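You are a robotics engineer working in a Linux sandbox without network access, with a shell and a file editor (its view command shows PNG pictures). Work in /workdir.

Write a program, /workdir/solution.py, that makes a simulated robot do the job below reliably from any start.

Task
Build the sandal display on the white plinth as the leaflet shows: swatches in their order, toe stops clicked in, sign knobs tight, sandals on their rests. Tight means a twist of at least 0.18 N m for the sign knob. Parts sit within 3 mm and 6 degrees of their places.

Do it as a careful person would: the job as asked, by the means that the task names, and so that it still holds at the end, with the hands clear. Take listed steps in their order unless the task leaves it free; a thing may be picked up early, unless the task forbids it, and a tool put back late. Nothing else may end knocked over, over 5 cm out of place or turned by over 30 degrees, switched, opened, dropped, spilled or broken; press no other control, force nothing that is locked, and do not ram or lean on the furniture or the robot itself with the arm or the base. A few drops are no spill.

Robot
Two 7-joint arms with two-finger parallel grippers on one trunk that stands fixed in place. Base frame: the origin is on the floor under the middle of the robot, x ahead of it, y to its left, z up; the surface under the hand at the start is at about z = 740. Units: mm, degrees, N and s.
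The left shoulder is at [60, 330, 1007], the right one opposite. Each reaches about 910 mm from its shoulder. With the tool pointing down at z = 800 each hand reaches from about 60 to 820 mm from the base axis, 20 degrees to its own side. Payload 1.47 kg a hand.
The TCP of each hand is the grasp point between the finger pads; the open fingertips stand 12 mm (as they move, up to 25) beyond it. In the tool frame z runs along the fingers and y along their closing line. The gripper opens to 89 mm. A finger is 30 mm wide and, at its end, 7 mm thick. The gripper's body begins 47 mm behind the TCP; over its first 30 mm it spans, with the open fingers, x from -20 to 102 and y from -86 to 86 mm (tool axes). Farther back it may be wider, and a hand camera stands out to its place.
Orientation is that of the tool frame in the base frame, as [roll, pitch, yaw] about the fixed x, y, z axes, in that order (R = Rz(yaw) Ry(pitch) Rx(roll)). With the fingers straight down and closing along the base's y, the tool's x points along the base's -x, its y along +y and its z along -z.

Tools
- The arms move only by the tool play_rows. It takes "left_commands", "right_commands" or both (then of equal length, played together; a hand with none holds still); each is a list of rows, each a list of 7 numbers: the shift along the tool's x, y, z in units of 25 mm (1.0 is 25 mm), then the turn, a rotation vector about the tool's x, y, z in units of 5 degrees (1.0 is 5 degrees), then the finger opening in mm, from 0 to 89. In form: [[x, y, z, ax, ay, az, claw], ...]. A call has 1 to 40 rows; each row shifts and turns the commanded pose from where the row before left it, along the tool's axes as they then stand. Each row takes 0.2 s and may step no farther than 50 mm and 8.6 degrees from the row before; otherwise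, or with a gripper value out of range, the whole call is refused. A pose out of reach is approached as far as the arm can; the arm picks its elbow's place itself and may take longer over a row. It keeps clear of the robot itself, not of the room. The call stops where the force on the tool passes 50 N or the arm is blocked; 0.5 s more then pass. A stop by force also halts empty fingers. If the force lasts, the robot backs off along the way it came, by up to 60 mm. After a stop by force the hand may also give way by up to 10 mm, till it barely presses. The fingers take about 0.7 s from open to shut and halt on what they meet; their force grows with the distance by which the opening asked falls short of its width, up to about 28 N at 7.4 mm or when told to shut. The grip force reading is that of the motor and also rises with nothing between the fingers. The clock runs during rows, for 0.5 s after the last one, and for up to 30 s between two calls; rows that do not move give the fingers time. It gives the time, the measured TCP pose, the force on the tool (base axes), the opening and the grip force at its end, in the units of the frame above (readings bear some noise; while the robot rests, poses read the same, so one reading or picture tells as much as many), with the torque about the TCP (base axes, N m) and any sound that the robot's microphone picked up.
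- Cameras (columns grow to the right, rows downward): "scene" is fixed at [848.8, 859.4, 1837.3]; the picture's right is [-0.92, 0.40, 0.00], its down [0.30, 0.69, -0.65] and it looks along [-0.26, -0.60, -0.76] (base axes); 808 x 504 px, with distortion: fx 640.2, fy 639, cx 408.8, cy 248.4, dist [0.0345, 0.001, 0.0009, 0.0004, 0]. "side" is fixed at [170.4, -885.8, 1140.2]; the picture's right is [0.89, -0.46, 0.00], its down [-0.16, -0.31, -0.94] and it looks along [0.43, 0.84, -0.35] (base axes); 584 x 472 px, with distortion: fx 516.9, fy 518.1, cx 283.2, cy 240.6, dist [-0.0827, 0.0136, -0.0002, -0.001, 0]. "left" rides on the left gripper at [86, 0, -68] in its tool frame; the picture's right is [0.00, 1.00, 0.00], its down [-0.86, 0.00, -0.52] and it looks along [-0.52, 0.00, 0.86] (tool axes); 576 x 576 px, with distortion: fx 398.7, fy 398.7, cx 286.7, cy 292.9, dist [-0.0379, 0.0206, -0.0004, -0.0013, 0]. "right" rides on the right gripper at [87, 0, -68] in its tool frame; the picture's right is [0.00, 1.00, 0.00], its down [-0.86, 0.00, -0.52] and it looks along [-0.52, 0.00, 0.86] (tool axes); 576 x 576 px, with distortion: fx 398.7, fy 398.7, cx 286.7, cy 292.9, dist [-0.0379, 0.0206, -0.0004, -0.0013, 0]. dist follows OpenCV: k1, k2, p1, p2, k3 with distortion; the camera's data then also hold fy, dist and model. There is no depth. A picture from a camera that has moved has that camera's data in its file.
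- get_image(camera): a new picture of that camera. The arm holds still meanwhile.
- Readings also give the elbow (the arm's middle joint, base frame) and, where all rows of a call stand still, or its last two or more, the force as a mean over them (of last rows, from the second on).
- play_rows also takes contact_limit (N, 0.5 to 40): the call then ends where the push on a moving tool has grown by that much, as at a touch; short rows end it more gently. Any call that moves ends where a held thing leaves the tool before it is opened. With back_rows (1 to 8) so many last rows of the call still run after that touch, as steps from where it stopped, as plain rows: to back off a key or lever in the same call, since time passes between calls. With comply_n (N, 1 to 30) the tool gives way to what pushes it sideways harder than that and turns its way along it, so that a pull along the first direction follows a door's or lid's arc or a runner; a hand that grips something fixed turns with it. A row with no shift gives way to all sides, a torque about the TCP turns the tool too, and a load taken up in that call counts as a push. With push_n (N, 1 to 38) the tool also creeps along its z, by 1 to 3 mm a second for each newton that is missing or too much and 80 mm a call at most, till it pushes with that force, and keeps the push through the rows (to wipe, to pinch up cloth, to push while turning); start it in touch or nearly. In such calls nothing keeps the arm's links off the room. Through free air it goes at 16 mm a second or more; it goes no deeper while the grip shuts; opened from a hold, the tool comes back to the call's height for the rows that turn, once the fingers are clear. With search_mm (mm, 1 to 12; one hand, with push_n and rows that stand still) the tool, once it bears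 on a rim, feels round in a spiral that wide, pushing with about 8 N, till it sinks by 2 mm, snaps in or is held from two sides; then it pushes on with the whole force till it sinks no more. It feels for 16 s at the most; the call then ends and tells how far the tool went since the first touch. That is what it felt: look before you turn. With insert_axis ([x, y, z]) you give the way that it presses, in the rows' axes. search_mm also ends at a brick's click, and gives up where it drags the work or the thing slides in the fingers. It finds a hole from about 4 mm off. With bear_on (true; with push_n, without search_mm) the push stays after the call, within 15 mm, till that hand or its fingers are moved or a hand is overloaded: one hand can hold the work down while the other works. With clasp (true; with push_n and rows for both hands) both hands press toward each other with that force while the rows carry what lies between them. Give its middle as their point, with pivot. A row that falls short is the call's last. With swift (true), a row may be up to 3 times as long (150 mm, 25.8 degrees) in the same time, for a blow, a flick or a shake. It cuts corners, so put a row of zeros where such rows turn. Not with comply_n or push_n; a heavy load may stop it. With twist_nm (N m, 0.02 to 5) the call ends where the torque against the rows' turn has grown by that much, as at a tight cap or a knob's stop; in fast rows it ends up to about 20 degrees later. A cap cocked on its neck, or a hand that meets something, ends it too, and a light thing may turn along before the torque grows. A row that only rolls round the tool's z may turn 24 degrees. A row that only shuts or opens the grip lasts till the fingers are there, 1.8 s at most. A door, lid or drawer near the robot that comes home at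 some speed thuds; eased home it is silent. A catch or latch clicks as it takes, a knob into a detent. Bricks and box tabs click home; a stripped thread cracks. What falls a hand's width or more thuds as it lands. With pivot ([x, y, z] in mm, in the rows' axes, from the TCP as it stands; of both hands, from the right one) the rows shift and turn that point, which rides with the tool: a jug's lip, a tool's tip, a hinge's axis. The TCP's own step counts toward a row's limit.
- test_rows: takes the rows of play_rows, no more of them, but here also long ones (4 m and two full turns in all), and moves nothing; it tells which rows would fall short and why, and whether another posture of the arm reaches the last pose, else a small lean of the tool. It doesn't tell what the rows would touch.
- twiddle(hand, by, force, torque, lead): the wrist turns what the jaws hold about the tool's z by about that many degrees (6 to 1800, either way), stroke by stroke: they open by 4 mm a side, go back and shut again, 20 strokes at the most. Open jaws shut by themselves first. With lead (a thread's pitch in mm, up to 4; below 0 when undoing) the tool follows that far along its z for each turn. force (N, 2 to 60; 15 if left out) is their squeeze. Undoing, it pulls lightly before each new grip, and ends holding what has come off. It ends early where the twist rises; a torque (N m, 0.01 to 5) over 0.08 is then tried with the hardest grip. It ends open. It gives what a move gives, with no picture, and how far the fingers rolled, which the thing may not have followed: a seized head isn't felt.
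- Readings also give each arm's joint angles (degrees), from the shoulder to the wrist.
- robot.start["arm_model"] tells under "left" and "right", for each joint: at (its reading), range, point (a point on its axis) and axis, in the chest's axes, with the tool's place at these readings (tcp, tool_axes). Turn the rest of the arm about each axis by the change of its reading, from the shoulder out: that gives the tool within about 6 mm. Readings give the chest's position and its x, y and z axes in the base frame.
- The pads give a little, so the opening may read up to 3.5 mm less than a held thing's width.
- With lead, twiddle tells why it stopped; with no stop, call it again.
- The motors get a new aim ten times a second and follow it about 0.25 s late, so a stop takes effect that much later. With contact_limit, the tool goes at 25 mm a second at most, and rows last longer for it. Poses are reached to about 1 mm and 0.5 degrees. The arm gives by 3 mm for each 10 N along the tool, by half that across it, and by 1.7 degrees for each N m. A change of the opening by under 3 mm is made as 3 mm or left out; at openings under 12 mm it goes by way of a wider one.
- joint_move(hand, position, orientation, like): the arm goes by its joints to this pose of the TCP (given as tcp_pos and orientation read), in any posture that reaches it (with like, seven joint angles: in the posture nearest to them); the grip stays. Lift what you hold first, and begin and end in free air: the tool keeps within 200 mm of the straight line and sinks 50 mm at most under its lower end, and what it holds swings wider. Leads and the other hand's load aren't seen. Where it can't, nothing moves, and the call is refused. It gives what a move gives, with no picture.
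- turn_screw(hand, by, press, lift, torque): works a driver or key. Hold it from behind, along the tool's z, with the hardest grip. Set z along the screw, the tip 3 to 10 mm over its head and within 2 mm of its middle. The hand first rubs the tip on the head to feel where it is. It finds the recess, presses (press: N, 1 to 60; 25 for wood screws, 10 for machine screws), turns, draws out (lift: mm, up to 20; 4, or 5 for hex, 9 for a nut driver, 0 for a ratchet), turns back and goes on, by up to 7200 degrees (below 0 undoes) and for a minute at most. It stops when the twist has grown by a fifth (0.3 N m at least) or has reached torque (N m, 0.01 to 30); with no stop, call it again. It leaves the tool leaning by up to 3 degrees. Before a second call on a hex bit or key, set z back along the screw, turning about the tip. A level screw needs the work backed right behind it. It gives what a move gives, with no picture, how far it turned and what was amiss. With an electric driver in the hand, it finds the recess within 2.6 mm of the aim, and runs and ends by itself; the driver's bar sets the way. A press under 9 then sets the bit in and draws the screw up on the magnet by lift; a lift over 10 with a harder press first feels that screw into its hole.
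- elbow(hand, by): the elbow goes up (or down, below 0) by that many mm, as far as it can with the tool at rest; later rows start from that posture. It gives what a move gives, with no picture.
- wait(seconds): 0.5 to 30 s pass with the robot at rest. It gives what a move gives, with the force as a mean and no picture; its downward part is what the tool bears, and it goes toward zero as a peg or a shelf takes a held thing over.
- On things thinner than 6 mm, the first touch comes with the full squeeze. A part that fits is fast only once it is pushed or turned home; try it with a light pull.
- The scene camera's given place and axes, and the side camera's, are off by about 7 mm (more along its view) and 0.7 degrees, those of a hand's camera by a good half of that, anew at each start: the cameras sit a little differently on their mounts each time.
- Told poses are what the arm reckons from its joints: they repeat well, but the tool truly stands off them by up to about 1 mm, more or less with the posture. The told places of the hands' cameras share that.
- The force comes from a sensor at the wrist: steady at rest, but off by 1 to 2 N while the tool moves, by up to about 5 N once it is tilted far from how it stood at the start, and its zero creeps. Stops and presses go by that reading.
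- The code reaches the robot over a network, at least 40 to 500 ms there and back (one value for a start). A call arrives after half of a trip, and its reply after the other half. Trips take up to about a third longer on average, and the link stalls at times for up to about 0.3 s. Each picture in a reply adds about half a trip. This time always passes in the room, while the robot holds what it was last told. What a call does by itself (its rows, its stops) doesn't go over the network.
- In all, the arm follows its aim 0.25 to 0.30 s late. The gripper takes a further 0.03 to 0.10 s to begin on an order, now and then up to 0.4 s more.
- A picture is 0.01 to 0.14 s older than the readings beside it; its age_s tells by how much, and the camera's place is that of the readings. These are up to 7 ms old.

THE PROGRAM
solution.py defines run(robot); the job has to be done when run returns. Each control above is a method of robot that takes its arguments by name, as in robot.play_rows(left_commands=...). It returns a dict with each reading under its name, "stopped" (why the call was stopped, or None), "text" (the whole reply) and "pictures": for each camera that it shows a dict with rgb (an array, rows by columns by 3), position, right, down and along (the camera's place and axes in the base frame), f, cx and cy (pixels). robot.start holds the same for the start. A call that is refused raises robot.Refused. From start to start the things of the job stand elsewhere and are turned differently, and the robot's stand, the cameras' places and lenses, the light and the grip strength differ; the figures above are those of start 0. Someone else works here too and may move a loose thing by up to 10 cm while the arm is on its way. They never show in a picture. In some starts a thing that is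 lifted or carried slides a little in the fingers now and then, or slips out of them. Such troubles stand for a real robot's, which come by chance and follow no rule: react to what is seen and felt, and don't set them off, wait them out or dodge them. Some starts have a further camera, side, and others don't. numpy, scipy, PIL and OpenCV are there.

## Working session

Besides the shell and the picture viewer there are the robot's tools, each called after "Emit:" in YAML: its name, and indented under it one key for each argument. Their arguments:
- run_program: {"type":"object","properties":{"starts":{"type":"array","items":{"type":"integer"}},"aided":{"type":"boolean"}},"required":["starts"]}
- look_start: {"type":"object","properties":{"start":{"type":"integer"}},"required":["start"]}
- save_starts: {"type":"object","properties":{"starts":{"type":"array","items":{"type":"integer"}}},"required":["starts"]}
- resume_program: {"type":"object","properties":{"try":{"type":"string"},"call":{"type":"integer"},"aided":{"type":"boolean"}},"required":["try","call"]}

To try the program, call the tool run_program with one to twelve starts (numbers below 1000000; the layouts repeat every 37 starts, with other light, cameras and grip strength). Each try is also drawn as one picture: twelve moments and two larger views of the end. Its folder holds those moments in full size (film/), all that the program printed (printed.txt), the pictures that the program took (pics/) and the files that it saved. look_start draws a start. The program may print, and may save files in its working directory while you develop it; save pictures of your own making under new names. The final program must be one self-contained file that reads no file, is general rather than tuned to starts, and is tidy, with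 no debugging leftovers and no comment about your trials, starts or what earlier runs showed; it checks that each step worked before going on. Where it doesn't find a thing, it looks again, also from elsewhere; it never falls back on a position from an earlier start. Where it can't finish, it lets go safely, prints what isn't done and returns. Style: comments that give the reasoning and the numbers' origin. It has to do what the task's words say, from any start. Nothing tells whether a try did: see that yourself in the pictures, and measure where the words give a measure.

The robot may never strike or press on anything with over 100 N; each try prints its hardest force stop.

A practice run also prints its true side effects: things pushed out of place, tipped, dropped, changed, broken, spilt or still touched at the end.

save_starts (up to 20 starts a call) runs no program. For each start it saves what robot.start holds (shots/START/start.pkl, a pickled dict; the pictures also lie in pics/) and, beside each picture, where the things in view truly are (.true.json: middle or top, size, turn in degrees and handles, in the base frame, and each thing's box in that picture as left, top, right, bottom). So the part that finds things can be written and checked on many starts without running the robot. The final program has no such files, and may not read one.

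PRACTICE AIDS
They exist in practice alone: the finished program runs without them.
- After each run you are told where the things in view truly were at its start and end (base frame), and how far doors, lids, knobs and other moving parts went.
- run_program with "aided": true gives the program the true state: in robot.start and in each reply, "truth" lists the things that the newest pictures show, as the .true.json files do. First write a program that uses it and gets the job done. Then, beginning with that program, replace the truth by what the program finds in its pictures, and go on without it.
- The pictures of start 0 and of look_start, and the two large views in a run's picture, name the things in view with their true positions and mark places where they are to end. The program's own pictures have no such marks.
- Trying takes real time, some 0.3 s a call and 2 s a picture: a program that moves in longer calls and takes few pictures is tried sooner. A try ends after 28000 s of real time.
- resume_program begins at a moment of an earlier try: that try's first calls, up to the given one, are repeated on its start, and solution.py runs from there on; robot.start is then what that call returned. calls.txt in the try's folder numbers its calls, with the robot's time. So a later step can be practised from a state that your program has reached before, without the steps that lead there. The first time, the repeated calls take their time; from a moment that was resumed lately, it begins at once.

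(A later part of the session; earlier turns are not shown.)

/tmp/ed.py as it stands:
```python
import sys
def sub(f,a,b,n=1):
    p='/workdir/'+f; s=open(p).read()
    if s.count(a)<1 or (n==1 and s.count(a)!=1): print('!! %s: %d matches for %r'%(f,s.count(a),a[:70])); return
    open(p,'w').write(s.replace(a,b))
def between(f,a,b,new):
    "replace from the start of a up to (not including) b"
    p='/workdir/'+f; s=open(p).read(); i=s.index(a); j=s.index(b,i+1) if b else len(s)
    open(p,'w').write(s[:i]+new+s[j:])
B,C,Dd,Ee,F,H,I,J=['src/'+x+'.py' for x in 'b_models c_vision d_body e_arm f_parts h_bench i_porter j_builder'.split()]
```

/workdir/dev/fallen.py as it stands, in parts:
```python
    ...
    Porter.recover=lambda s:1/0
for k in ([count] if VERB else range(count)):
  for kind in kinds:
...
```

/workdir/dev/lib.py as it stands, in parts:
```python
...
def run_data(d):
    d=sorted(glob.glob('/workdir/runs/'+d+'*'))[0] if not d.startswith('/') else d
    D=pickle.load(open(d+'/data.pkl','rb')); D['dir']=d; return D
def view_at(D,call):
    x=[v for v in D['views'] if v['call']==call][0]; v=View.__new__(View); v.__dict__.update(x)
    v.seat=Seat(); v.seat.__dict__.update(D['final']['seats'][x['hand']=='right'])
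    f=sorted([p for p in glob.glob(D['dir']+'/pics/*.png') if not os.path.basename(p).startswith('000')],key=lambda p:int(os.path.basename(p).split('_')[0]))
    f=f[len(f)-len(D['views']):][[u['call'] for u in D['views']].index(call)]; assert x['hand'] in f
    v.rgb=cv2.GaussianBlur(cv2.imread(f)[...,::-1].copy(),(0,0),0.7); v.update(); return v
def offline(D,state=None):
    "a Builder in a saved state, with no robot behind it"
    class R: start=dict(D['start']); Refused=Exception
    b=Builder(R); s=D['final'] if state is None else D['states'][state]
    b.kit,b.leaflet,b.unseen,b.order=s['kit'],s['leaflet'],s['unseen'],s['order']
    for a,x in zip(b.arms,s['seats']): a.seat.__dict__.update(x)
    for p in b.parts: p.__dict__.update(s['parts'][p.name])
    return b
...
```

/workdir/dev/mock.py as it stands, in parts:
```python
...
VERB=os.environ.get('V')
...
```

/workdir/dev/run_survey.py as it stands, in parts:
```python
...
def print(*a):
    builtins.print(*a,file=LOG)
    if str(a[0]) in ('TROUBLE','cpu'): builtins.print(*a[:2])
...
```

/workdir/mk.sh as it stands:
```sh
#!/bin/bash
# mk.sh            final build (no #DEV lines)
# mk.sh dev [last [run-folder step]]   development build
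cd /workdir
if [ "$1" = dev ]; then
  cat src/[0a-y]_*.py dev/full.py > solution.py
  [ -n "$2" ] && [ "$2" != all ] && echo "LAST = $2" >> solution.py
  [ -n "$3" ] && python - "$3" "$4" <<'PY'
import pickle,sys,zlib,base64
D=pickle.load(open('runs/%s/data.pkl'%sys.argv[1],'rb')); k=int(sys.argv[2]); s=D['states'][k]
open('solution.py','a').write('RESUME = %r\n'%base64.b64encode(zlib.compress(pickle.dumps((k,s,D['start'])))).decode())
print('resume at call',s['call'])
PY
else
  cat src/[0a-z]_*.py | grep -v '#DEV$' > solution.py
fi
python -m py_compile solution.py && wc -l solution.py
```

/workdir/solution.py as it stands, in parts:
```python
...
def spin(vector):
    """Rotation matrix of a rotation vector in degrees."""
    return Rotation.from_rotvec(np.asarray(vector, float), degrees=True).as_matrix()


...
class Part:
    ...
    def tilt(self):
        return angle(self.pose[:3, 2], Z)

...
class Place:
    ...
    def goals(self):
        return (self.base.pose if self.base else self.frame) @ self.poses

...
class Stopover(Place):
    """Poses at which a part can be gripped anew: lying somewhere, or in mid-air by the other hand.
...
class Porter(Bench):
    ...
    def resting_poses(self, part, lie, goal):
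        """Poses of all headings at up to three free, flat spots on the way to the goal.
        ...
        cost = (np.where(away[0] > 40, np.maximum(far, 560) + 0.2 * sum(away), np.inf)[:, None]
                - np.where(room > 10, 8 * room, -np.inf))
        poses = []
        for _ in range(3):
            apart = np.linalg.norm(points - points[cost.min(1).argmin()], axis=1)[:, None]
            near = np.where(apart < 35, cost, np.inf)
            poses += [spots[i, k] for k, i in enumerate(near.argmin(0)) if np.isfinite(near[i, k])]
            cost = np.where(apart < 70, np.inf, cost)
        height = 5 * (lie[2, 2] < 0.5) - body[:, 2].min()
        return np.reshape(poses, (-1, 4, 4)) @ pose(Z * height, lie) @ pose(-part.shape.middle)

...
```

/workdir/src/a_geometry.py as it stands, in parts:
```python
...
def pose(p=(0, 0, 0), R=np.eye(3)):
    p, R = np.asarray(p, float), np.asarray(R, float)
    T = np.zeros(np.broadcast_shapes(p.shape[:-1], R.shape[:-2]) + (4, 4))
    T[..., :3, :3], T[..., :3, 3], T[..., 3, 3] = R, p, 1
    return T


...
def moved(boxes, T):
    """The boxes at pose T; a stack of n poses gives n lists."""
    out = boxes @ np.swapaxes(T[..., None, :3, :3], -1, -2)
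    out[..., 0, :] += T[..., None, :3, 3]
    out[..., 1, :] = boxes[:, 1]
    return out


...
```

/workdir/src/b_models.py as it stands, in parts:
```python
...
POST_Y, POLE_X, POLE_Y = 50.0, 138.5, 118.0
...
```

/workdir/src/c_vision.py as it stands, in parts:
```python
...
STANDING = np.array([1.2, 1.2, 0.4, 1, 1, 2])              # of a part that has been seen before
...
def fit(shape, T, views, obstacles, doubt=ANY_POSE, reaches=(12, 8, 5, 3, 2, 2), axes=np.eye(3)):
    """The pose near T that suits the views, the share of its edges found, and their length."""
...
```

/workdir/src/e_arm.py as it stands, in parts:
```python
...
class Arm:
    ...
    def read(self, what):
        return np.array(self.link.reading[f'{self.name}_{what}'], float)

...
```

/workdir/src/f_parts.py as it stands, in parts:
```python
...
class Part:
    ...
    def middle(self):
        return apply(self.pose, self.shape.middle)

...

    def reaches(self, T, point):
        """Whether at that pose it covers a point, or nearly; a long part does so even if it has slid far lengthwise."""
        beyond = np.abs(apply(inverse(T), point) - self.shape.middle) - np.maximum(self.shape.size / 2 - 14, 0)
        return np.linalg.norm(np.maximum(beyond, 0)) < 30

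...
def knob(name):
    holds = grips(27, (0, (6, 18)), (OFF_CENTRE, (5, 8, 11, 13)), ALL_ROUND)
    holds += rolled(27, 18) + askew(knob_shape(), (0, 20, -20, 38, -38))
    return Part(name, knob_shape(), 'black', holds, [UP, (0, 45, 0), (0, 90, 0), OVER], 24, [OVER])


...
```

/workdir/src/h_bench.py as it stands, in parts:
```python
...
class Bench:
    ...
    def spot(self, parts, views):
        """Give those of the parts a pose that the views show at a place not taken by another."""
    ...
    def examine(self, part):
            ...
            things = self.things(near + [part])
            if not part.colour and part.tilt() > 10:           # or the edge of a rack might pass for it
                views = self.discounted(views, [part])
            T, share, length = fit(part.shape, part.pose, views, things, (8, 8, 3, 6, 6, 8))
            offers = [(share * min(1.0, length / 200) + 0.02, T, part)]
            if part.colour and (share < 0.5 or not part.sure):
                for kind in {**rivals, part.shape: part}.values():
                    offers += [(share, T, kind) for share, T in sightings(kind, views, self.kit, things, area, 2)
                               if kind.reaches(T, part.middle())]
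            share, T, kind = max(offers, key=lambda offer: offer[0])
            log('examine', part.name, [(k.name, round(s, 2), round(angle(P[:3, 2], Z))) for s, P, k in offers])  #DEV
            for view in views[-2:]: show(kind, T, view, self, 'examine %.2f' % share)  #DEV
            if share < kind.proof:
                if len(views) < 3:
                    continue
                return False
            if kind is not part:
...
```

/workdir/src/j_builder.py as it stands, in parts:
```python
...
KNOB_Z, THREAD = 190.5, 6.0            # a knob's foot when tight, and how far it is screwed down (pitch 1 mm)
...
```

```bash
cd /workdir; sed -i 's/kind.reaches(T, part.middle())/kind.covers(T, part.middle())/' src/h_bench.py; sed -i 's/def reaches(self, T, point):/def covers(self, T, point):/' src/f_parts.py; nproc; ls runs | grep -E '03[5-8]' | tr '\n' ' '; cat dev/full.py; grep -E "knob" runs/038_start321/log.txt | head -30
```

```text
2
035_start272 036_start281 037_start299 037_start301 037_start302 037_start304 037_start305 037_start306 037_start308 037_start310 037_start312 038_start315 038_start317 038_start318 038_start319 038_start320 038_start321 038_start322 038_start323 038_start324 

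# ---- development harness ----
import pickle, io, time, base64, traceback, zlib
np.set_printoptions(suppress=True, precision=1, linewidth=250, legacy='1.25')
DEV = dict(calls=0, t=0, views=[], shows=[], truth={}, states={}, builder=None, moves=[])
LOGF = open('log.txt', 'w')
def log(*a):
    print('%4d %4.0f' % (DEV['calls'], DEV['t']), *[round(float(x), 2) if isinstance(x, (float, np.floating)) else x for x in a], file=LOGF, flush=True)
class Counting:
    def __init__(self, robot): self.r, self.start, self.Refused = robot, robot.start, robot.Refused
    def __getattr__(self, name):
        def call(**k):
            DEV['calls'] += 1
            reply = getattr(self.r, name)(**k)
            DEV['t'] = reply.get('t', DEV['t'])
            if name == 'test_rows' and 'fall short' in reply['text']: log('    test_rows:', reply['text'][:150].replace('\n', ' ').replace('hand would fall short',''))
            return reply
        return call
def trace(name, arguments, reply):
    extra = [x for x in reply['text'].split('\n') if x and not x.startswith(('t:', 'left_', 'right_', 'chest', 'stops so far', 'stopped', 'hardest')) and 'joints allow' not in x]
    stopped = reply.get('stopped')
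    if stopped and 'changed by as much' in stopped: stopped = None
    if name != 'get_image' and (stopped or extra): log('    >', name, (stopped or '')[:200], [x[:160] for x in extra])
    if name in ('play_rows', 'elbow', 'joint_move'): DEV['moves'].append((DEV['calls'], name, arguments, {k: v for k, v in reply.items() if k.endswith(('angles', 'elbow', 'tcp_pos', 'orientation', 'stopped'))}))
    if reply.get('truth') is not None and name == 'get_image': DEV['truth'] = reply['truth']
def keep(view, arm, bench):
    DEV['views'].append(dict(call=DEV['calls'], hand=arm.name, told=view.told, told_tool=view.told_tool, opening=view.opening, focal=view.focal, centre=view.centre, dist=view.dist, others=view.others, truth=DEV['truth']))
def show(part, T, view, bench, text):
    m = Match(part.shape, T, view, (), 2); size = 260
    uv = view.project(apply(T, part.shape.vertices)); uv = np.clip(uv, -50, 626); c = (uv.min(0) + uv.max(0)) / 2; r = min(np.ptp(uv, axis=0).max() / 2 + 35, 320); s = size / (2 * r)
    M = np.array([[s, 0, size / 2 - s * c[0]], [0, s, size / 2 - s * c[1]]])
    im = cv2.warpAffine(((view.rgb / 255.) ** 0.7 * 255).astype(np.uint8), M, (size, size), flags=cv2.INTER_CUBIC)
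    for p, st, o in zip(m.pixels, m.strength, m.offset):
        q = M[:, :2] @ p + M[:, 2]; good = st * np.exp(-.5 * (o / 1.2) ** 2) > 0.35
        cv2.circle(im, (int(q[0] * 8), int(q[1] * 8)), 7, (0, 255, 0) if good else (255, 0, 255), -1, cv2.LINE_AA, 3)
    for k, t in enumerate(('%d %s' % (DEV['calls'], part.name), text)): cv2.putText(im, t, (3, 13 + 14 * k), 0, 0.45, (255, 255, 0), 1)
    DEV['shows'].append((DEV['calls'], part.name, text, cv2.imencode('.jpg', im[..., ::-1])[1].tobytes()))
def truth_error(part, T=None):
    T = part.pose if T is None else T
    if T is None or not DEV['truth']: return ''
    key = part.name.split()[-1]; c = corners(part.shape.boxes).reshape(-1, 3); p = apply(T, (c.min(0) + c.max(0)) / 2)
    near = [t for t in DEV['truth'] if key in t['name']]
    if not near: return ''
    t = min(near, key=lambda t: np.linalg.norm(p - t['centre']))
    return '{err %s tilt %.0f/%.0f yaw %.0f/%.0f}' % (p - t['centre'], angle(T[:3, 2], Z), t['tilt'], yaw_of(T), t['yaw'])
def state_of(b):
    return dict(kit=b.kit, leaflet=b.leaflet, unseen=b.unseen, order=b.order, seats=[dict(a.seat.__dict__) for a in b.arms], openings=[a.opening for a in b.arms],
                parts={p.name: {k: v for k, v in p.__dict__.items() if k in ('pose', 'sure', 'lost_at', 'play', 'seats')} for p in b.parts}, call=DEV['calls'])
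RESUME = None
LAST = None
def run(robot):
    t0 = time.process_time(); first = 0; state = None
    if RESUME:
        first, state, start = pickle.loads(zlib.decompress(base64.b64decode(RESUME))); DEV['calls'] = state['call']
        for k, v in start.items(): robot.start.setdefault(k, v)
    DEV['start'] = {k: v for k, v in robot.start.items() if k not in ('pictures', 'truth', 'text')}
    b = DEV['builder'] = Builder(Counting(robot)); steps = b.steps(); result = 'DONE'
    if state:
        b.kit, b.leaflet, b.unseen, b.order = state['kit'], state['leaflet'], state['unseen'], state['order']
        for a, s, o in zip(b.arms, state['seats'], state['openings']): a.seat.__dict__.update(s); a.opening = o
        for p in b.parts: p.__dict__.update(state['parts'][p.name])
    try:
        for k, (words, work) in list(enumerate(steps))[first:LAST]:
            DEV['states'][k] = pickle.loads(pickle.dumps(state_of(b))); log('=====', k, words)
            work()
        DEV['states'][k + 1] = state_of(b)
        if LAST is None: b.clear_hands()
    except Exception as e:
        result = 'FAILED at %d %s: %r' % (k, words, e); log(traceback.format_exc())
    DEV['final'] = state_of(b); DEV.pop('builder')
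    pickle.dump(DEV, open('data.pkl', 'wb'))
    print(result, 'cpu %.0f t %.0f calls %d' % (time.process_time() - t0, DEV['t'], DEV['calls']))
# practice drops: DROPS maps a part's name to the number of carried rows after which the fingers open
DROPS = {}
_play = Arm.play
def dropping_play(arm, rows, **options):
    name = arm.part.name if arm.part else None
    if name in DROPS and not options and np.abs(np.array(rows)[:, :6]).sum() > 0:
        if DROPS[name] < len(rows):
            k = DROPS.pop(name); wide = min(arm.span + 22, 89)
            rows = rows[:k] + [[*r[:6], wide] for r in rows[k:k + 2]] + [[0] * 6 + [wide]] * 2 + [[0] * 7] * 3
            reply = _play(arm, rows); log('DROPPED', name, apply(inverse(DEV['builder'].kit), apply(arm.tool() @ arm.held, arm.part.shape.middle)))
            return dict(reply, stopped='the held thing left the tool')
        DROPS[name] -= len(rows)
    return _play(arm, rows, **options)
Arm.play = dropping_play
# practice errors: CORRUPT maps a part's name to how the belief about its hold is falsified after the pick
CORRUPT = {}
_pick = Porter.pick
def corrupt_pick(self, errand):
    _pick(self, errand); arm = errand.arm
    if errand.part.name in CORRUPT:
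        sunk, swivel, cant = CORRUPT.pop(errand.part.name); tool = arm.tool(); a = tool[:3, 1]
        arm.held = inverse(tool) @ shifted(turned(tool @ arm.held, spin(a * swivel + np.cross(a, Z) * cant), apply(tool, Z * 12)), Z * sunk); log('CORRUPTED')
Porter.pick = corrupt_pick
  93  133 spot left sign knob 0.76 (array([-92.4, 409.9,  -6.8]), 0.9, -2.0, '')
  93  133 spot right sign knob 0.66 (array([ 117.7, -400. ,   -8.2]), 2.0, 90.0, '')
 232  371 examine black swatch [('black swatch', 0.79, 0), ('black swatch', 0.77, 0), ('right sign knob', 0.53, 2)]
 282  446 examine ticket holder [('ticket holder', 0.7, 19), ('ticket holder', 0.68, 19), ('ticket holder', 0.22, 74), ('right sign knob', 0.33, 76), ('right sign knob', 0.27, 28)]
 664  986 ===== 17 left sign knob
 677 1003 examine left sign knob [('left sign knob', 0.63, 1), ('left sign knob', 0.61, 1)]
 677 1003 located left sign knob (array([-91.9, 409.8,  -5.8]), 1.2, -5.5, '')
 677 1003 miss left sign knob 428.1 -212.2 1.3 
 678 1003 plan left sign knob left 1.1 grip 27 [-2.2  0.  35.1] 5 open 43.0 headings -26 -31 way True
 681 1008 confirm left sign knob 0.54 261.97 [ 0.6 -0.3  0. ] [ 0.1  0.1 -0.1]
 685 1014 gripped left sign knob 27.5 27 
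 689 1020 in hand left sign knob 0.71 0.71 236 sunk -0.0 -0.2  
 701 1034 confirm left sign knob 0.7 262.6 [ 0.4 -0.8  0. ] [ 0.   0.  -0.2]
 701 1034 miss left sign knob 0.9 0.0 0.0 
 706 1041 confirm left sign knob 0.7 267.75 [-0.4  1.4 -0. ] [-0. -0.  0.]
 771 1207 ===== 18 right sign knob
 785 1226 examine right sign knob [('right sign knob', 0.74, 2), ('right sign knob', 0.71, 2)]
 785 1226 located right sign knob (array([ 117.7, -399.5,   -5.7]), 2.2, 90.9, '')
 785 1226 miss right sign knob 353.5 -212.2 2.2 
 786 1226 plan right sign knob right 4.2 grip 27 [-0.5  0.  37.4] 15 open 43.0 headings -3 13 way True
 789 1233 confirm right sign knob 0.58 268.62 [ 0.3 -0.1  0. ] [-0.   0.1  0.1]
 791 1237 gripped right sign knob 27.9 27 
 795 1242 in hand right sign knob 0.61 0.61 281 sunk 0.1 0.0  
 806 1256 confirm right sign knob 0.66 263.62 [ 0.8 -1.4  0.2] [ 0.2 -0.2 -0. ]
 806 1256 miss right sign knob 1.6 0.2 0.3 
 810 1258 confirm right sign knob 0.66 283.52 [0.  0.1 0.1] [ 0. -0. -0.]
```

```bash
cd /workdir; cat > /tmp/kn3.py <<'E'
exec(open('/workdir/dev/lib.py').read())
import re
for run in sys.argv[1:]:
    D=run_data(run); b=offline(D,1); calls=[v['call'] for v in D['views']]
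    lines=open(D['dir']+'/log.txt').read().split('\n')
    kc=int([l for l in lines if ' kit [' in l][0].split()[0])
    views=[view_at(D,c) for c in calls if c<=kc]
    dark=[b.holder,b.swatches['black'],*b.knobs.values()]; old={p.name:(None if p.pose is None else p.middle()) for p in dark}
    loc={}
    for p in dark:
        m=[l for l in lines if 'located '+p.name in l]
        if m: loc[p.name]=np.array([float(x) for x in re.search(r'array\(\[(.*?)\]',m[0]).group(1).split(',')])
        p.pose=None; p.sure=False
    got=[]
    def log(*a):
        if a[0]=='spot': got.append((a[1],round(a[2],2),a[3][0],a[3][1]))
    b.spot(dark,views)
    out=[]
    for n,s,m,t in got:
        near=min(loc,key=lambda k:np.linalg.norm(loc[k]-m)); d=np.linalg.norm(loc[near]-m)
        out.append('%s %.2f t%.0f %s'%(n.split()[-1],s,t,'ok%.0f'%d if near.split()[-1]==n.split()[-1] and d<10 else 'XX(%s %.0f)'%(near,d)))
    # confirms
    conf=[]
    for i,l in enumerate(lines):
        w=l.split()
        if len(w)>6 and w[2]=='confirm' and w[5]=='knob':
            c=int(w[0]); v=view_at(D,c); side=1 if w[3]=='left' else -1; part=b.knobs[side]
            A=[b.kit@pose(loc[part.name]-(0,0,9))] if part.name in loc else []
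            A+=[b.kit@pose((POLE_X,side*POLE_Y,KNOB_Z+THREAD))]
            T=min(A,key=lambda T:np.linalg.norm(T[:3,3]-v.eye))
            conf.append('%s>%.2f'%(w[6],fit(part.shape,T,[v],moved(b.fixtures,b.kit),STANDING,(12,8,5,3,2,2))[1]))
    print(run,out,' '.join(conf),flush=True)
E
(timeout 500 python /tmp/kn3.py 038_start315 038_start317 038_start318 038_start319 038_start320 037_start299 037_start301 > /tmp/a.txt 2>&1 &  timeout 500 python /tmp/kn3.py 038_start321 038_start322 038_start323 038_start324 037_start310 037_start312 037_start305 > /tmp/b.txt 2>&1; wait); cat /tmp/a.txt /tmp/b.txt
```

```text
038_start315 ['knob 0.84 t14 ok1', 'knob 0.84 t13 ok1', 'swatch 0.75 t0 ok1', 'holder 0.55 t2 ok1'] 0.57>0.60 0.53>0.00 0.58>0.00 0.58>0.75 0.62>0.75 0.55>0.64 0.55>0.00 0.51>0.00 0.63>0.74 0.68>0.80
038_start317 ['knob 0.86 t13 ok5', 'knob 0.81 t2 ok3', 'holder 0.75 t3 ok1', 'swatch 0.71 t89 ok1'] 0.59>0.46 0.52>0.75 0.66>0.78 0.61>0.80 0.71>0.79 0.69>0.74
038_start318 ['knob 0.84 t2 ok1', 'knob 0.77 t51 ok1', 'swatch 0.72 t1 ok1', 'holder 0.69 t5 ok2'] 0.44>0.28 0.53>0.03 0.51>0.00 0.72>0.77 0.72>0.80 0.5>0.80 0.69>0.75 0.7>0.79
038_start319 ['knob 0.89 t1 ok1', 'knob 0.87 t12 ok2', 'swatch 0.69 t1 ok2', 'holder 0.66 t1 ok2'] 0.61>0.77 0.54>0.71 0.55>0.71 0.49>0.48 0.63>0.75 0.63>0.81
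038_start320 ['knob 0.87 t14 ok2', 'knob 0.81 t2 ok2', 'swatch 0.78 t1 ok1', 'holder 0.68 t92 ok1'] 0.6>0.83 0.59>0.76 0.68>0.80 0.54>0.53 0.51>0.16 0.58>0.10 0.66>0.78 0.67>0.78
037_start299 ['knob 0.85 t2 ok2', 'knob 0.85 t12 ok1', 'swatch 0.73 t0 ok1', 'holder 0.63 t29 ok2'] 0.58>0.79 0.66>0.77 0.71>0.82 0.5>0.61 0.74>0.06 0.56>0.03 0.64>0.76 0.69>0.77
037_start301 ['knob 0.81 t2 ok1', 'knob 0.80 t1 ok2', 'swatch 0.79 t90 ok2', 'holder 0.63 t3 ok1'] 0.25>0.75 0.22>0.75 0.34>0.76 0.68>0.76 0.68>0.78 0.47>0.73 0.64>0.78 0.59>0.74
038_start321 ['knob 0.87 t2 ok1', 'knob 0.82 t2 ok1', 'swatch 0.80 t1 ok1', 'holder 0.68 t20 ok1'] 0.54>0.83 0.7>0.80 0.7>0.78 0.58>0.78 0.66>0.81 0.66>0.83
038_start322 ['knob 0.85 t15 XX(black swatch 142)', 'knob 0.82 t14 XX(black swatch 846)', 'swatch 0.73 t0 ok1', 'holder 0.67 t4 ok1'] 
038_start323 ['knob 0.86 t3 ok1', 'knob 0.83 t14 ok1', 'swatch 0.78 t2 ok1', 'holder 0.69 t92 ok1'] 0.54>0.46 0.5>0.14 0.49>0.16 0.7>0.82 0.7>0.79 0.58>0.81 0.69>0.80 0.72>0.78
038_start324 ['knob 0.86 t3 ok2', 'knob 0.84 t14 ok1', 'holder 0.71 t4 ok1', 'swatch 0.67 t0 ok2'] 0.54>0.63 0.58>0.00 0.55>0.00 0.67>0.74 0.68>0.78 0.59>0.80 0.68>0.81 0.72>0.78
037_start310 ['knob 0.87 t13 ok0', 'swatch 0.75 t1 ok0', 'holder 0.73 t2 ok1', 'knob 0.73 t89 ok4'] 0.38>0.43 0.38>0.22 0.45>0.00 0.51>0.00 0.7>0.80 0.68>0.79 0.52>0.65 0.48>0.21 0.52>0.09 0.66>0.75 0.71>0.83
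037_start312 ['knob 0.85 t14 ok1', 'knob 0.80 t2 ok2', 'holder 0.71 t92 ok1', 'swatch 0.69 t2 ok1'] 0.52>0.79 0.59>0.74 0.6>0.76 0.56>0.57 0.55>0.00 0.55>0.00 0.67>0.75 0.67>0.75
037_start305 ['knob 0.88 t2 ok1', 'knob 0.84 t3 ok1', 'holder 0.73 t3 ok1', 'swatch 0.56 t1 ok0'] 0.61>0.84 0.67>0.81 0.73>0.77 0.5>0.69 0.61>0.79 0.7>0.83
```

```bash
cd /workdir; sed -i "s/\[UP, (0, 45, 0), (0, 90, 0), OVER\], 24, \[OVER\])/[UP, (0, 45, 0), (0, 90, 0), OVER], 24, [OVER], proof=0.45)/" src/f_parts.py; grep -n "proof=0.45" src/f_parts.py; sed -n 236,300p src/i_porter.py; (timeout 300 python dev/fallen.py 5 knob 9 > /tmp/a.txt 2>&1 &  timeout 300 python dev/fallen.py 6 knob 9 > /tmp/b.txt 2>&1; wait); cat /tmp/a.txt /tmp/b.txt
```

```text
241:    return Part(name, knob_shape(), 'black', holds, [UP, (0, 45, 0), (0, 90, 0), OVER], 24, [OVER], proof=0.45)

        points = self.dice.uniform((360, -160, self.kit[2, 3] + 170), (500, 160, self.kit[2, 3] + 300), (1500, 3))
        poses = pose(points, Rotation.random(len(points), self.dice).as_matrix()) @ pose(-part.shape.middle)
        firsts, lasts = self.taking(part, part.pose @ part.alike(), part.grips), self.last_grips(part, place)
        offers = []
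        for side, giver in enumerate(self.arms):
            taker, (holds, costs) = self.other(giver), lasts[1 - side]
            takes = [(grip, turn @ grip.tool, cost) for turn in part.alike()[::max(1, part.turns // 4)]
                     for grip, cost in zip(holds, costs)]
            if not takes:
                continue
            hands = np.array([sweep(grip, tool) for grip, tool, _ in takes])
            tools = poses[:, None] @ np.array([tool for _, tool, _ in takes])
            onward = strains(taker, tools) + strains(taker, backed(tools, APPROACH)) + [cost for *_, cost in takes]
            for k in cheapest(firsts[side].cost.min(0) + [grip.cost for grip in part.grips], 30):
                grip = part.grips[k]
                apart = np.where(clearance(hands, sweep(grip, grip.tool)) > 16, onward, np.inf)
                for j in cheapest(apart.min(1) + strains(giver, poses @ grip.tool), 3):
                    bodies = [arm.body(tool, HAND_BOXES) for arm, tool in (
                        (giver, poses[j] @ grip.tool), (taker, backed(tools[j, apart[j].argmin()], APPROACH / 2)))]
                    if clearance(bodies[0][None], bodies[1])[0] > 24:
                        offers.append((side, poses[j], k, apart[j].min()))
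        onward = np.full((2, 1, len(offers), len(part.grips)), np.inf)
        for j, (side, _, k, cost) in enumerate(offers):
            onward[side, 0, j, k] = cost
        log('meeting offers', len(offers))  #DEV
        return Stopover(np.array([offer[1] for offer in offers]), onward, in_air=True)

    def next_errand(self, part, place, regripped):
        """Straight to the place if that is easy; else by way of a stopover, where it is gripped anew."""
        def choices():
            if not (place.fine and part.tilt() > 10):
                yield place, np.inf if regripped or not part.stands else 28
            if part.stands:
                yield Stopover(self.resting_poses(part, np.eye(3), place.goals()[0])), np.inf
                yield place, np.inf
                yield Stopover(self.resting_poses(part, spin(Y * 90), place.goals()[0])), np.inf
            elif part.turns > 2:
                yield self.lying_stopover(part, place), np.inf
            if part.shape.size.max() > 100:
                yield self.meeting(part, place), np.inf

        for stop_at, limit in choices():
            errand = len(stop_at.poses) and self.plan(part, stop_at, limit)
            if errand:
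                return errand
        raise Trouble(f'no grip brings the {part.name} to its place')

    def close_in(self, errand):
        """Go to a part, see that it is still there, and shut the fingers on it.

        Returns the upward force that the wrist read while the hand was still free."""
        arm, part, grip = errand.arm, errand.part, errand.grip
        arm.follow(errand.way, errand.opening)
        planned, part.sure, view = part.pose, False, self.snap(arm)
        unloaded = arm.read('contact_force')[2]
        if not self.confirm(part, view, IN_A_HAND if self.other(arm).part else STANDING):
            # Where a part has gone, none of its edges show. A few may only mean a poor background.
            part.missed += 1
            if part.missed < 2 or fit(part.shape, planned, [view], self.things([part]), STANDING)[1] < part.proof / 2:
                raise Trouble(f'the {part.name} is not where it was')
        off, turn = part.miss(planned)
        if off > 6 or turn > 8:
            raise Trouble(f'the {part.name} has moved')
        tool = part.pose @ grip.tool
   sight 1 left [(array([ 0.52, -0.01, -0.85]), 230), (array([-0.07, -0.51, -0.86]), 230)]
Setback: no grip brings the left sign knob to its place.
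Setback: no grip brings the left sign knob to its place.
Setback: no grip brings the left sign knob to its place.
Setback: no grip brings the left sign knob to its place.
Setback: no grip brings the left sign knob to its place.
Setback: no grip brings the left sign knob to its place.
0 knob 1 layout 7 [495.  45.] [86. 62.  9.] tilt 0 dir 0 [] FAILED no grip brings the left sign knob to its place cpu 149
   sight 1 left [(array([ 0.4 ,  0.01, -0.91]), 230), (array([ 0.17, -0.37, -0.91]), 230)]
   sight -1 right [(array([ 0.4 , -0.06, -0.91]), 230), (array([ 0.07,  0.4 , -0.91]), 230)]
1 knob -1 layout 13 [595.  95.] [-114. -407.   -7.] tilt 0 dir 0 ['R'] ok cpu 1
   sight 1 left [(array([ 0.5 ,  0.12, -0.86]), 230), (array([ 0.08, -0.39, -0.91]), 230)]
   sight -1 right [(array([ 0.52, -0.01, -0.85]), 230), (array([-0.01,  0.4 , -0.91]), 230)]
2 knob -1 layout 15 [545. -55.] [ -96. -301.   -7.] tilt 180 dir -68 ['Rstop', 'Rstop', 'R'] ok cpu 10
   sight 1 left [(array([ 0.52, -0.04, -0.86]), 230), (array([-0.04, -0.4 , -0.91]), 230)]
   sight -1 right [(array([ 0.4 ,  0.05, -0.91]), 230), (array([ 0.12,  0.39, -0.91]), 230)]
3 knob -1 layout 18 [545.  -5.] [-111. -287.   -7.] tilt 180 dir -80 ['Rstop', 'R'] ok cpu 12
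   sight 1 left [(array([ 0.52,  0.03, -0.85]), 230), (array([-0.02, -0.52, -0.85]), 230)]
4 knob 1 layout 8 [495.  95.] [-119.  389.   -7.] tilt 0 dir 0 ['L'] ok cpu 2
   sight 1 left [(array([ 0.4 , -0.06, -0.91]), 230), (array([ 0.11, -0.39, -0.91]), 230)]
5 knob 1 layout 24 [545.  -5.] [-87. 297.  -7.] tilt 0 dir 0 ['L'] ok cpu 2
   sight 1 left [(array([ 0.5 ,  0.13, -0.86]), 230), (array([ 0.08, -0.51, -0.86]), 230)]
Setback: no grip brings the left sign knob to its place.
Setback: no grip brings the left sign knob to its place.
Setback: no grip brings the left sign knob to its place.
Setback: no grip brings the left sign knob to its place.
Setback: no grip brings the left sign knob to its place.
Setback: no grip brings the left sign knob to its place.
6 knob 1 layout 12 [445.  -5.] [-146.  305.   -7.] tilt 180 dir 149 [] FAILED no grip brings the left sign knob to its place cpu 54
   sight 1 left [(array([ 0.4 , -0.07, -0.91]), 230), (array([ 0.09, -0.39, -0.91]), 230)]
7 knob 1 layout 35 [595. -55.] [-145.  284.   -7.] tilt 0 dir 0 ['L'] ok cpu 2
   sight 1 left [(array([ 0.52,  0.02, -0.86]), 230), (array([-0.03, -0.52, -0.85]), 230)]
   sight -1 right [(array([ 0.51, -0.06, -0.85]), 230), (array([ 0.01,  0.52, -0.86]), 230)]
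8 knob -1 layout 22 [445.  95.] [ -94. -299.   -1.] tilt 90 dir 102 ['R'] ok cpu 11
   sight 1 left [(array([ 0.52,  0.03, -0.86]), 230), (array([-0.02, -0.52, -0.86]), 230)]
   sight -1 right [(array([ 0.51, -0.08, -0.86]), 230), (array([ 0.05,  0.4 , -0.91]), 230)]
0 knob -1 layout 8 [495.  95.] [ -86. -341.   -7.] tilt 180 dir 175 ['Rstop', 'R'] ok cpu 14
   sight 1 left [(array([ 0.5 ,  0.12, -0.85]), 230), (array([ 0.08, -0.39, -0.91]), 230)]
   sight -1 right [(array([ 0.52, -0.01, -0.86]), 230), (array([-0.01,  0.4 , -0.91]), 230)]
1 knob -1 layout 29 [545. -55.] [  29. -314.   -1.] tilt 90 dir -145 ['R'] ok cpu 5
   sight 1 left [(array([ 0.5 ,  0.13, -0.86]), 230), (array([ 0.08, -0.51, -0.86]), 230)]
   sight -1 right [(array([ 0.5 , -0.14, -0.85]), 230), (array([ 0.08,  0.51, -0.85]), 230)]
2 knob -1 layout 12 [445.  -5.] [ 117. -193.   -7.] tilt 180 dir -143 ['Rstop', 'R'] ok cpu 13
   sight 1 left [(array([ 0.52, -0.02, -0.86]), 230), (array([-0.08, -0.51, -0.86]), 230)]
   sight -1 right [(array([ 0.51, -0.1 , -0.86]), 230), (array([ 0.04,  0.52, -0.86]), 230)]
3 knob -1 layout 2 [445.  45.] [-126. -319.   -7.] tilt 0 dir 0 ['R'] ok cpu 2
   sight 1 left [(array([ 0.4 , -0.07, -0.91]), 230), (array([ 0.09, -0.39, -0.91]), 230)]
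   sight -1 right [(array([ 0.4 ,  0.01, -0.91]), 230), (array([ 0.15,  0.37, -0.91]), 230)]
4 knob -1 layout 11 [595. -55.] [-118. -317.   -2.] tilt 90 dir 115 ['Rstop', 'R'] ok cpu 6
   sight 1 left [(array([ 0.4 , -0.02, -0.91]), 230), (array([ 0.15, -0.38, -0.91]), 230)]
   sight -1 right [(array([ 0.4 ,  0.07, -0.91]), 230), (array([ 0.1 ,  0.39, -0.91]), 230)]
5 knob -1 layout 26 [595.  45.] [ -36. -298.   -7.] tilt 0 dir 0 ['R'] ok cpu 2
   sight 1 left [(array([ 0.4 ,  0.04, -0.91]), 230), (array([ 0.06, -0.4 , -0.91]), 230)]
6 knob 1 layout 36 [ 545. -105.] [-88. 355.  -7.] tilt 0 dir 0 ['L'] ok cpu 2
   sight 1 left [(array([ 0.52,  0.04, -0.85]), 230), (array([ 0.02, -0.4 , -0.91]), 230)]
7 knob 1 layout 14 [545.  95.] [ 24. 172.  -7.] tilt 0 dir 0 ['L'] ok cpu 4
   sight 1 left [(array([ 0.4 , -0.07, -0.91]), 230), (array([ 0.09, -0.39, -0.91]), 230)]
8 knob 1 layout 35 [595. -55.] [-81. 328.  -7.] tilt 0 dir 0 ['L'] ok cpu 2
```

```bash
cd /workdir; cat > /tmp/e1.py <<'E'
exec(open('/tmp/ed.py').read())
sub(I,"""                yield Stopover(self.resting_poses(part, spin(Y * 90), place.goals()[0])), np.inf
""","""                for tilt in (90, 180)[:1 + (part.tilt() > 135)]:
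                    yield Stopover(self.resting_poses(part, spin(Y * tilt), place.goals()[0])), np.inf
""")
sub(I,"height = 5 * (lie[2, 2] < 0.5) - body","height = 5 * (abs(lie[2, 2]) < 0.5) - body")
E
python /tmp/e1.py; cat > /tmp/f6.py <<'E'
s=open('/workdir/dev/fallen.py').read().replace("for k in ([count] if VERB else range(count)):","for k in [count]:")
exec(s)
E
timeout 200 python /tmp/f6.py 5 knob 6; ./mk.sh dev && python -c "import ast;ast.parse(open('solution.py').read())"
```

```text
   sight 1 left [(array([ 0.5 ,  0.13, -0.86]), 230), (array([ 0.08, -0.51, -0.86]), 230)]
6 knob 1 layout 12 [445.  -5.] [-146.  305.   -7.] tilt 180 dir 149 ['Rstop', 'Rstop', 'Lstop', 'Lstop', 'Lstop', 'L'] ok cpu 59
3136 solution.py
```

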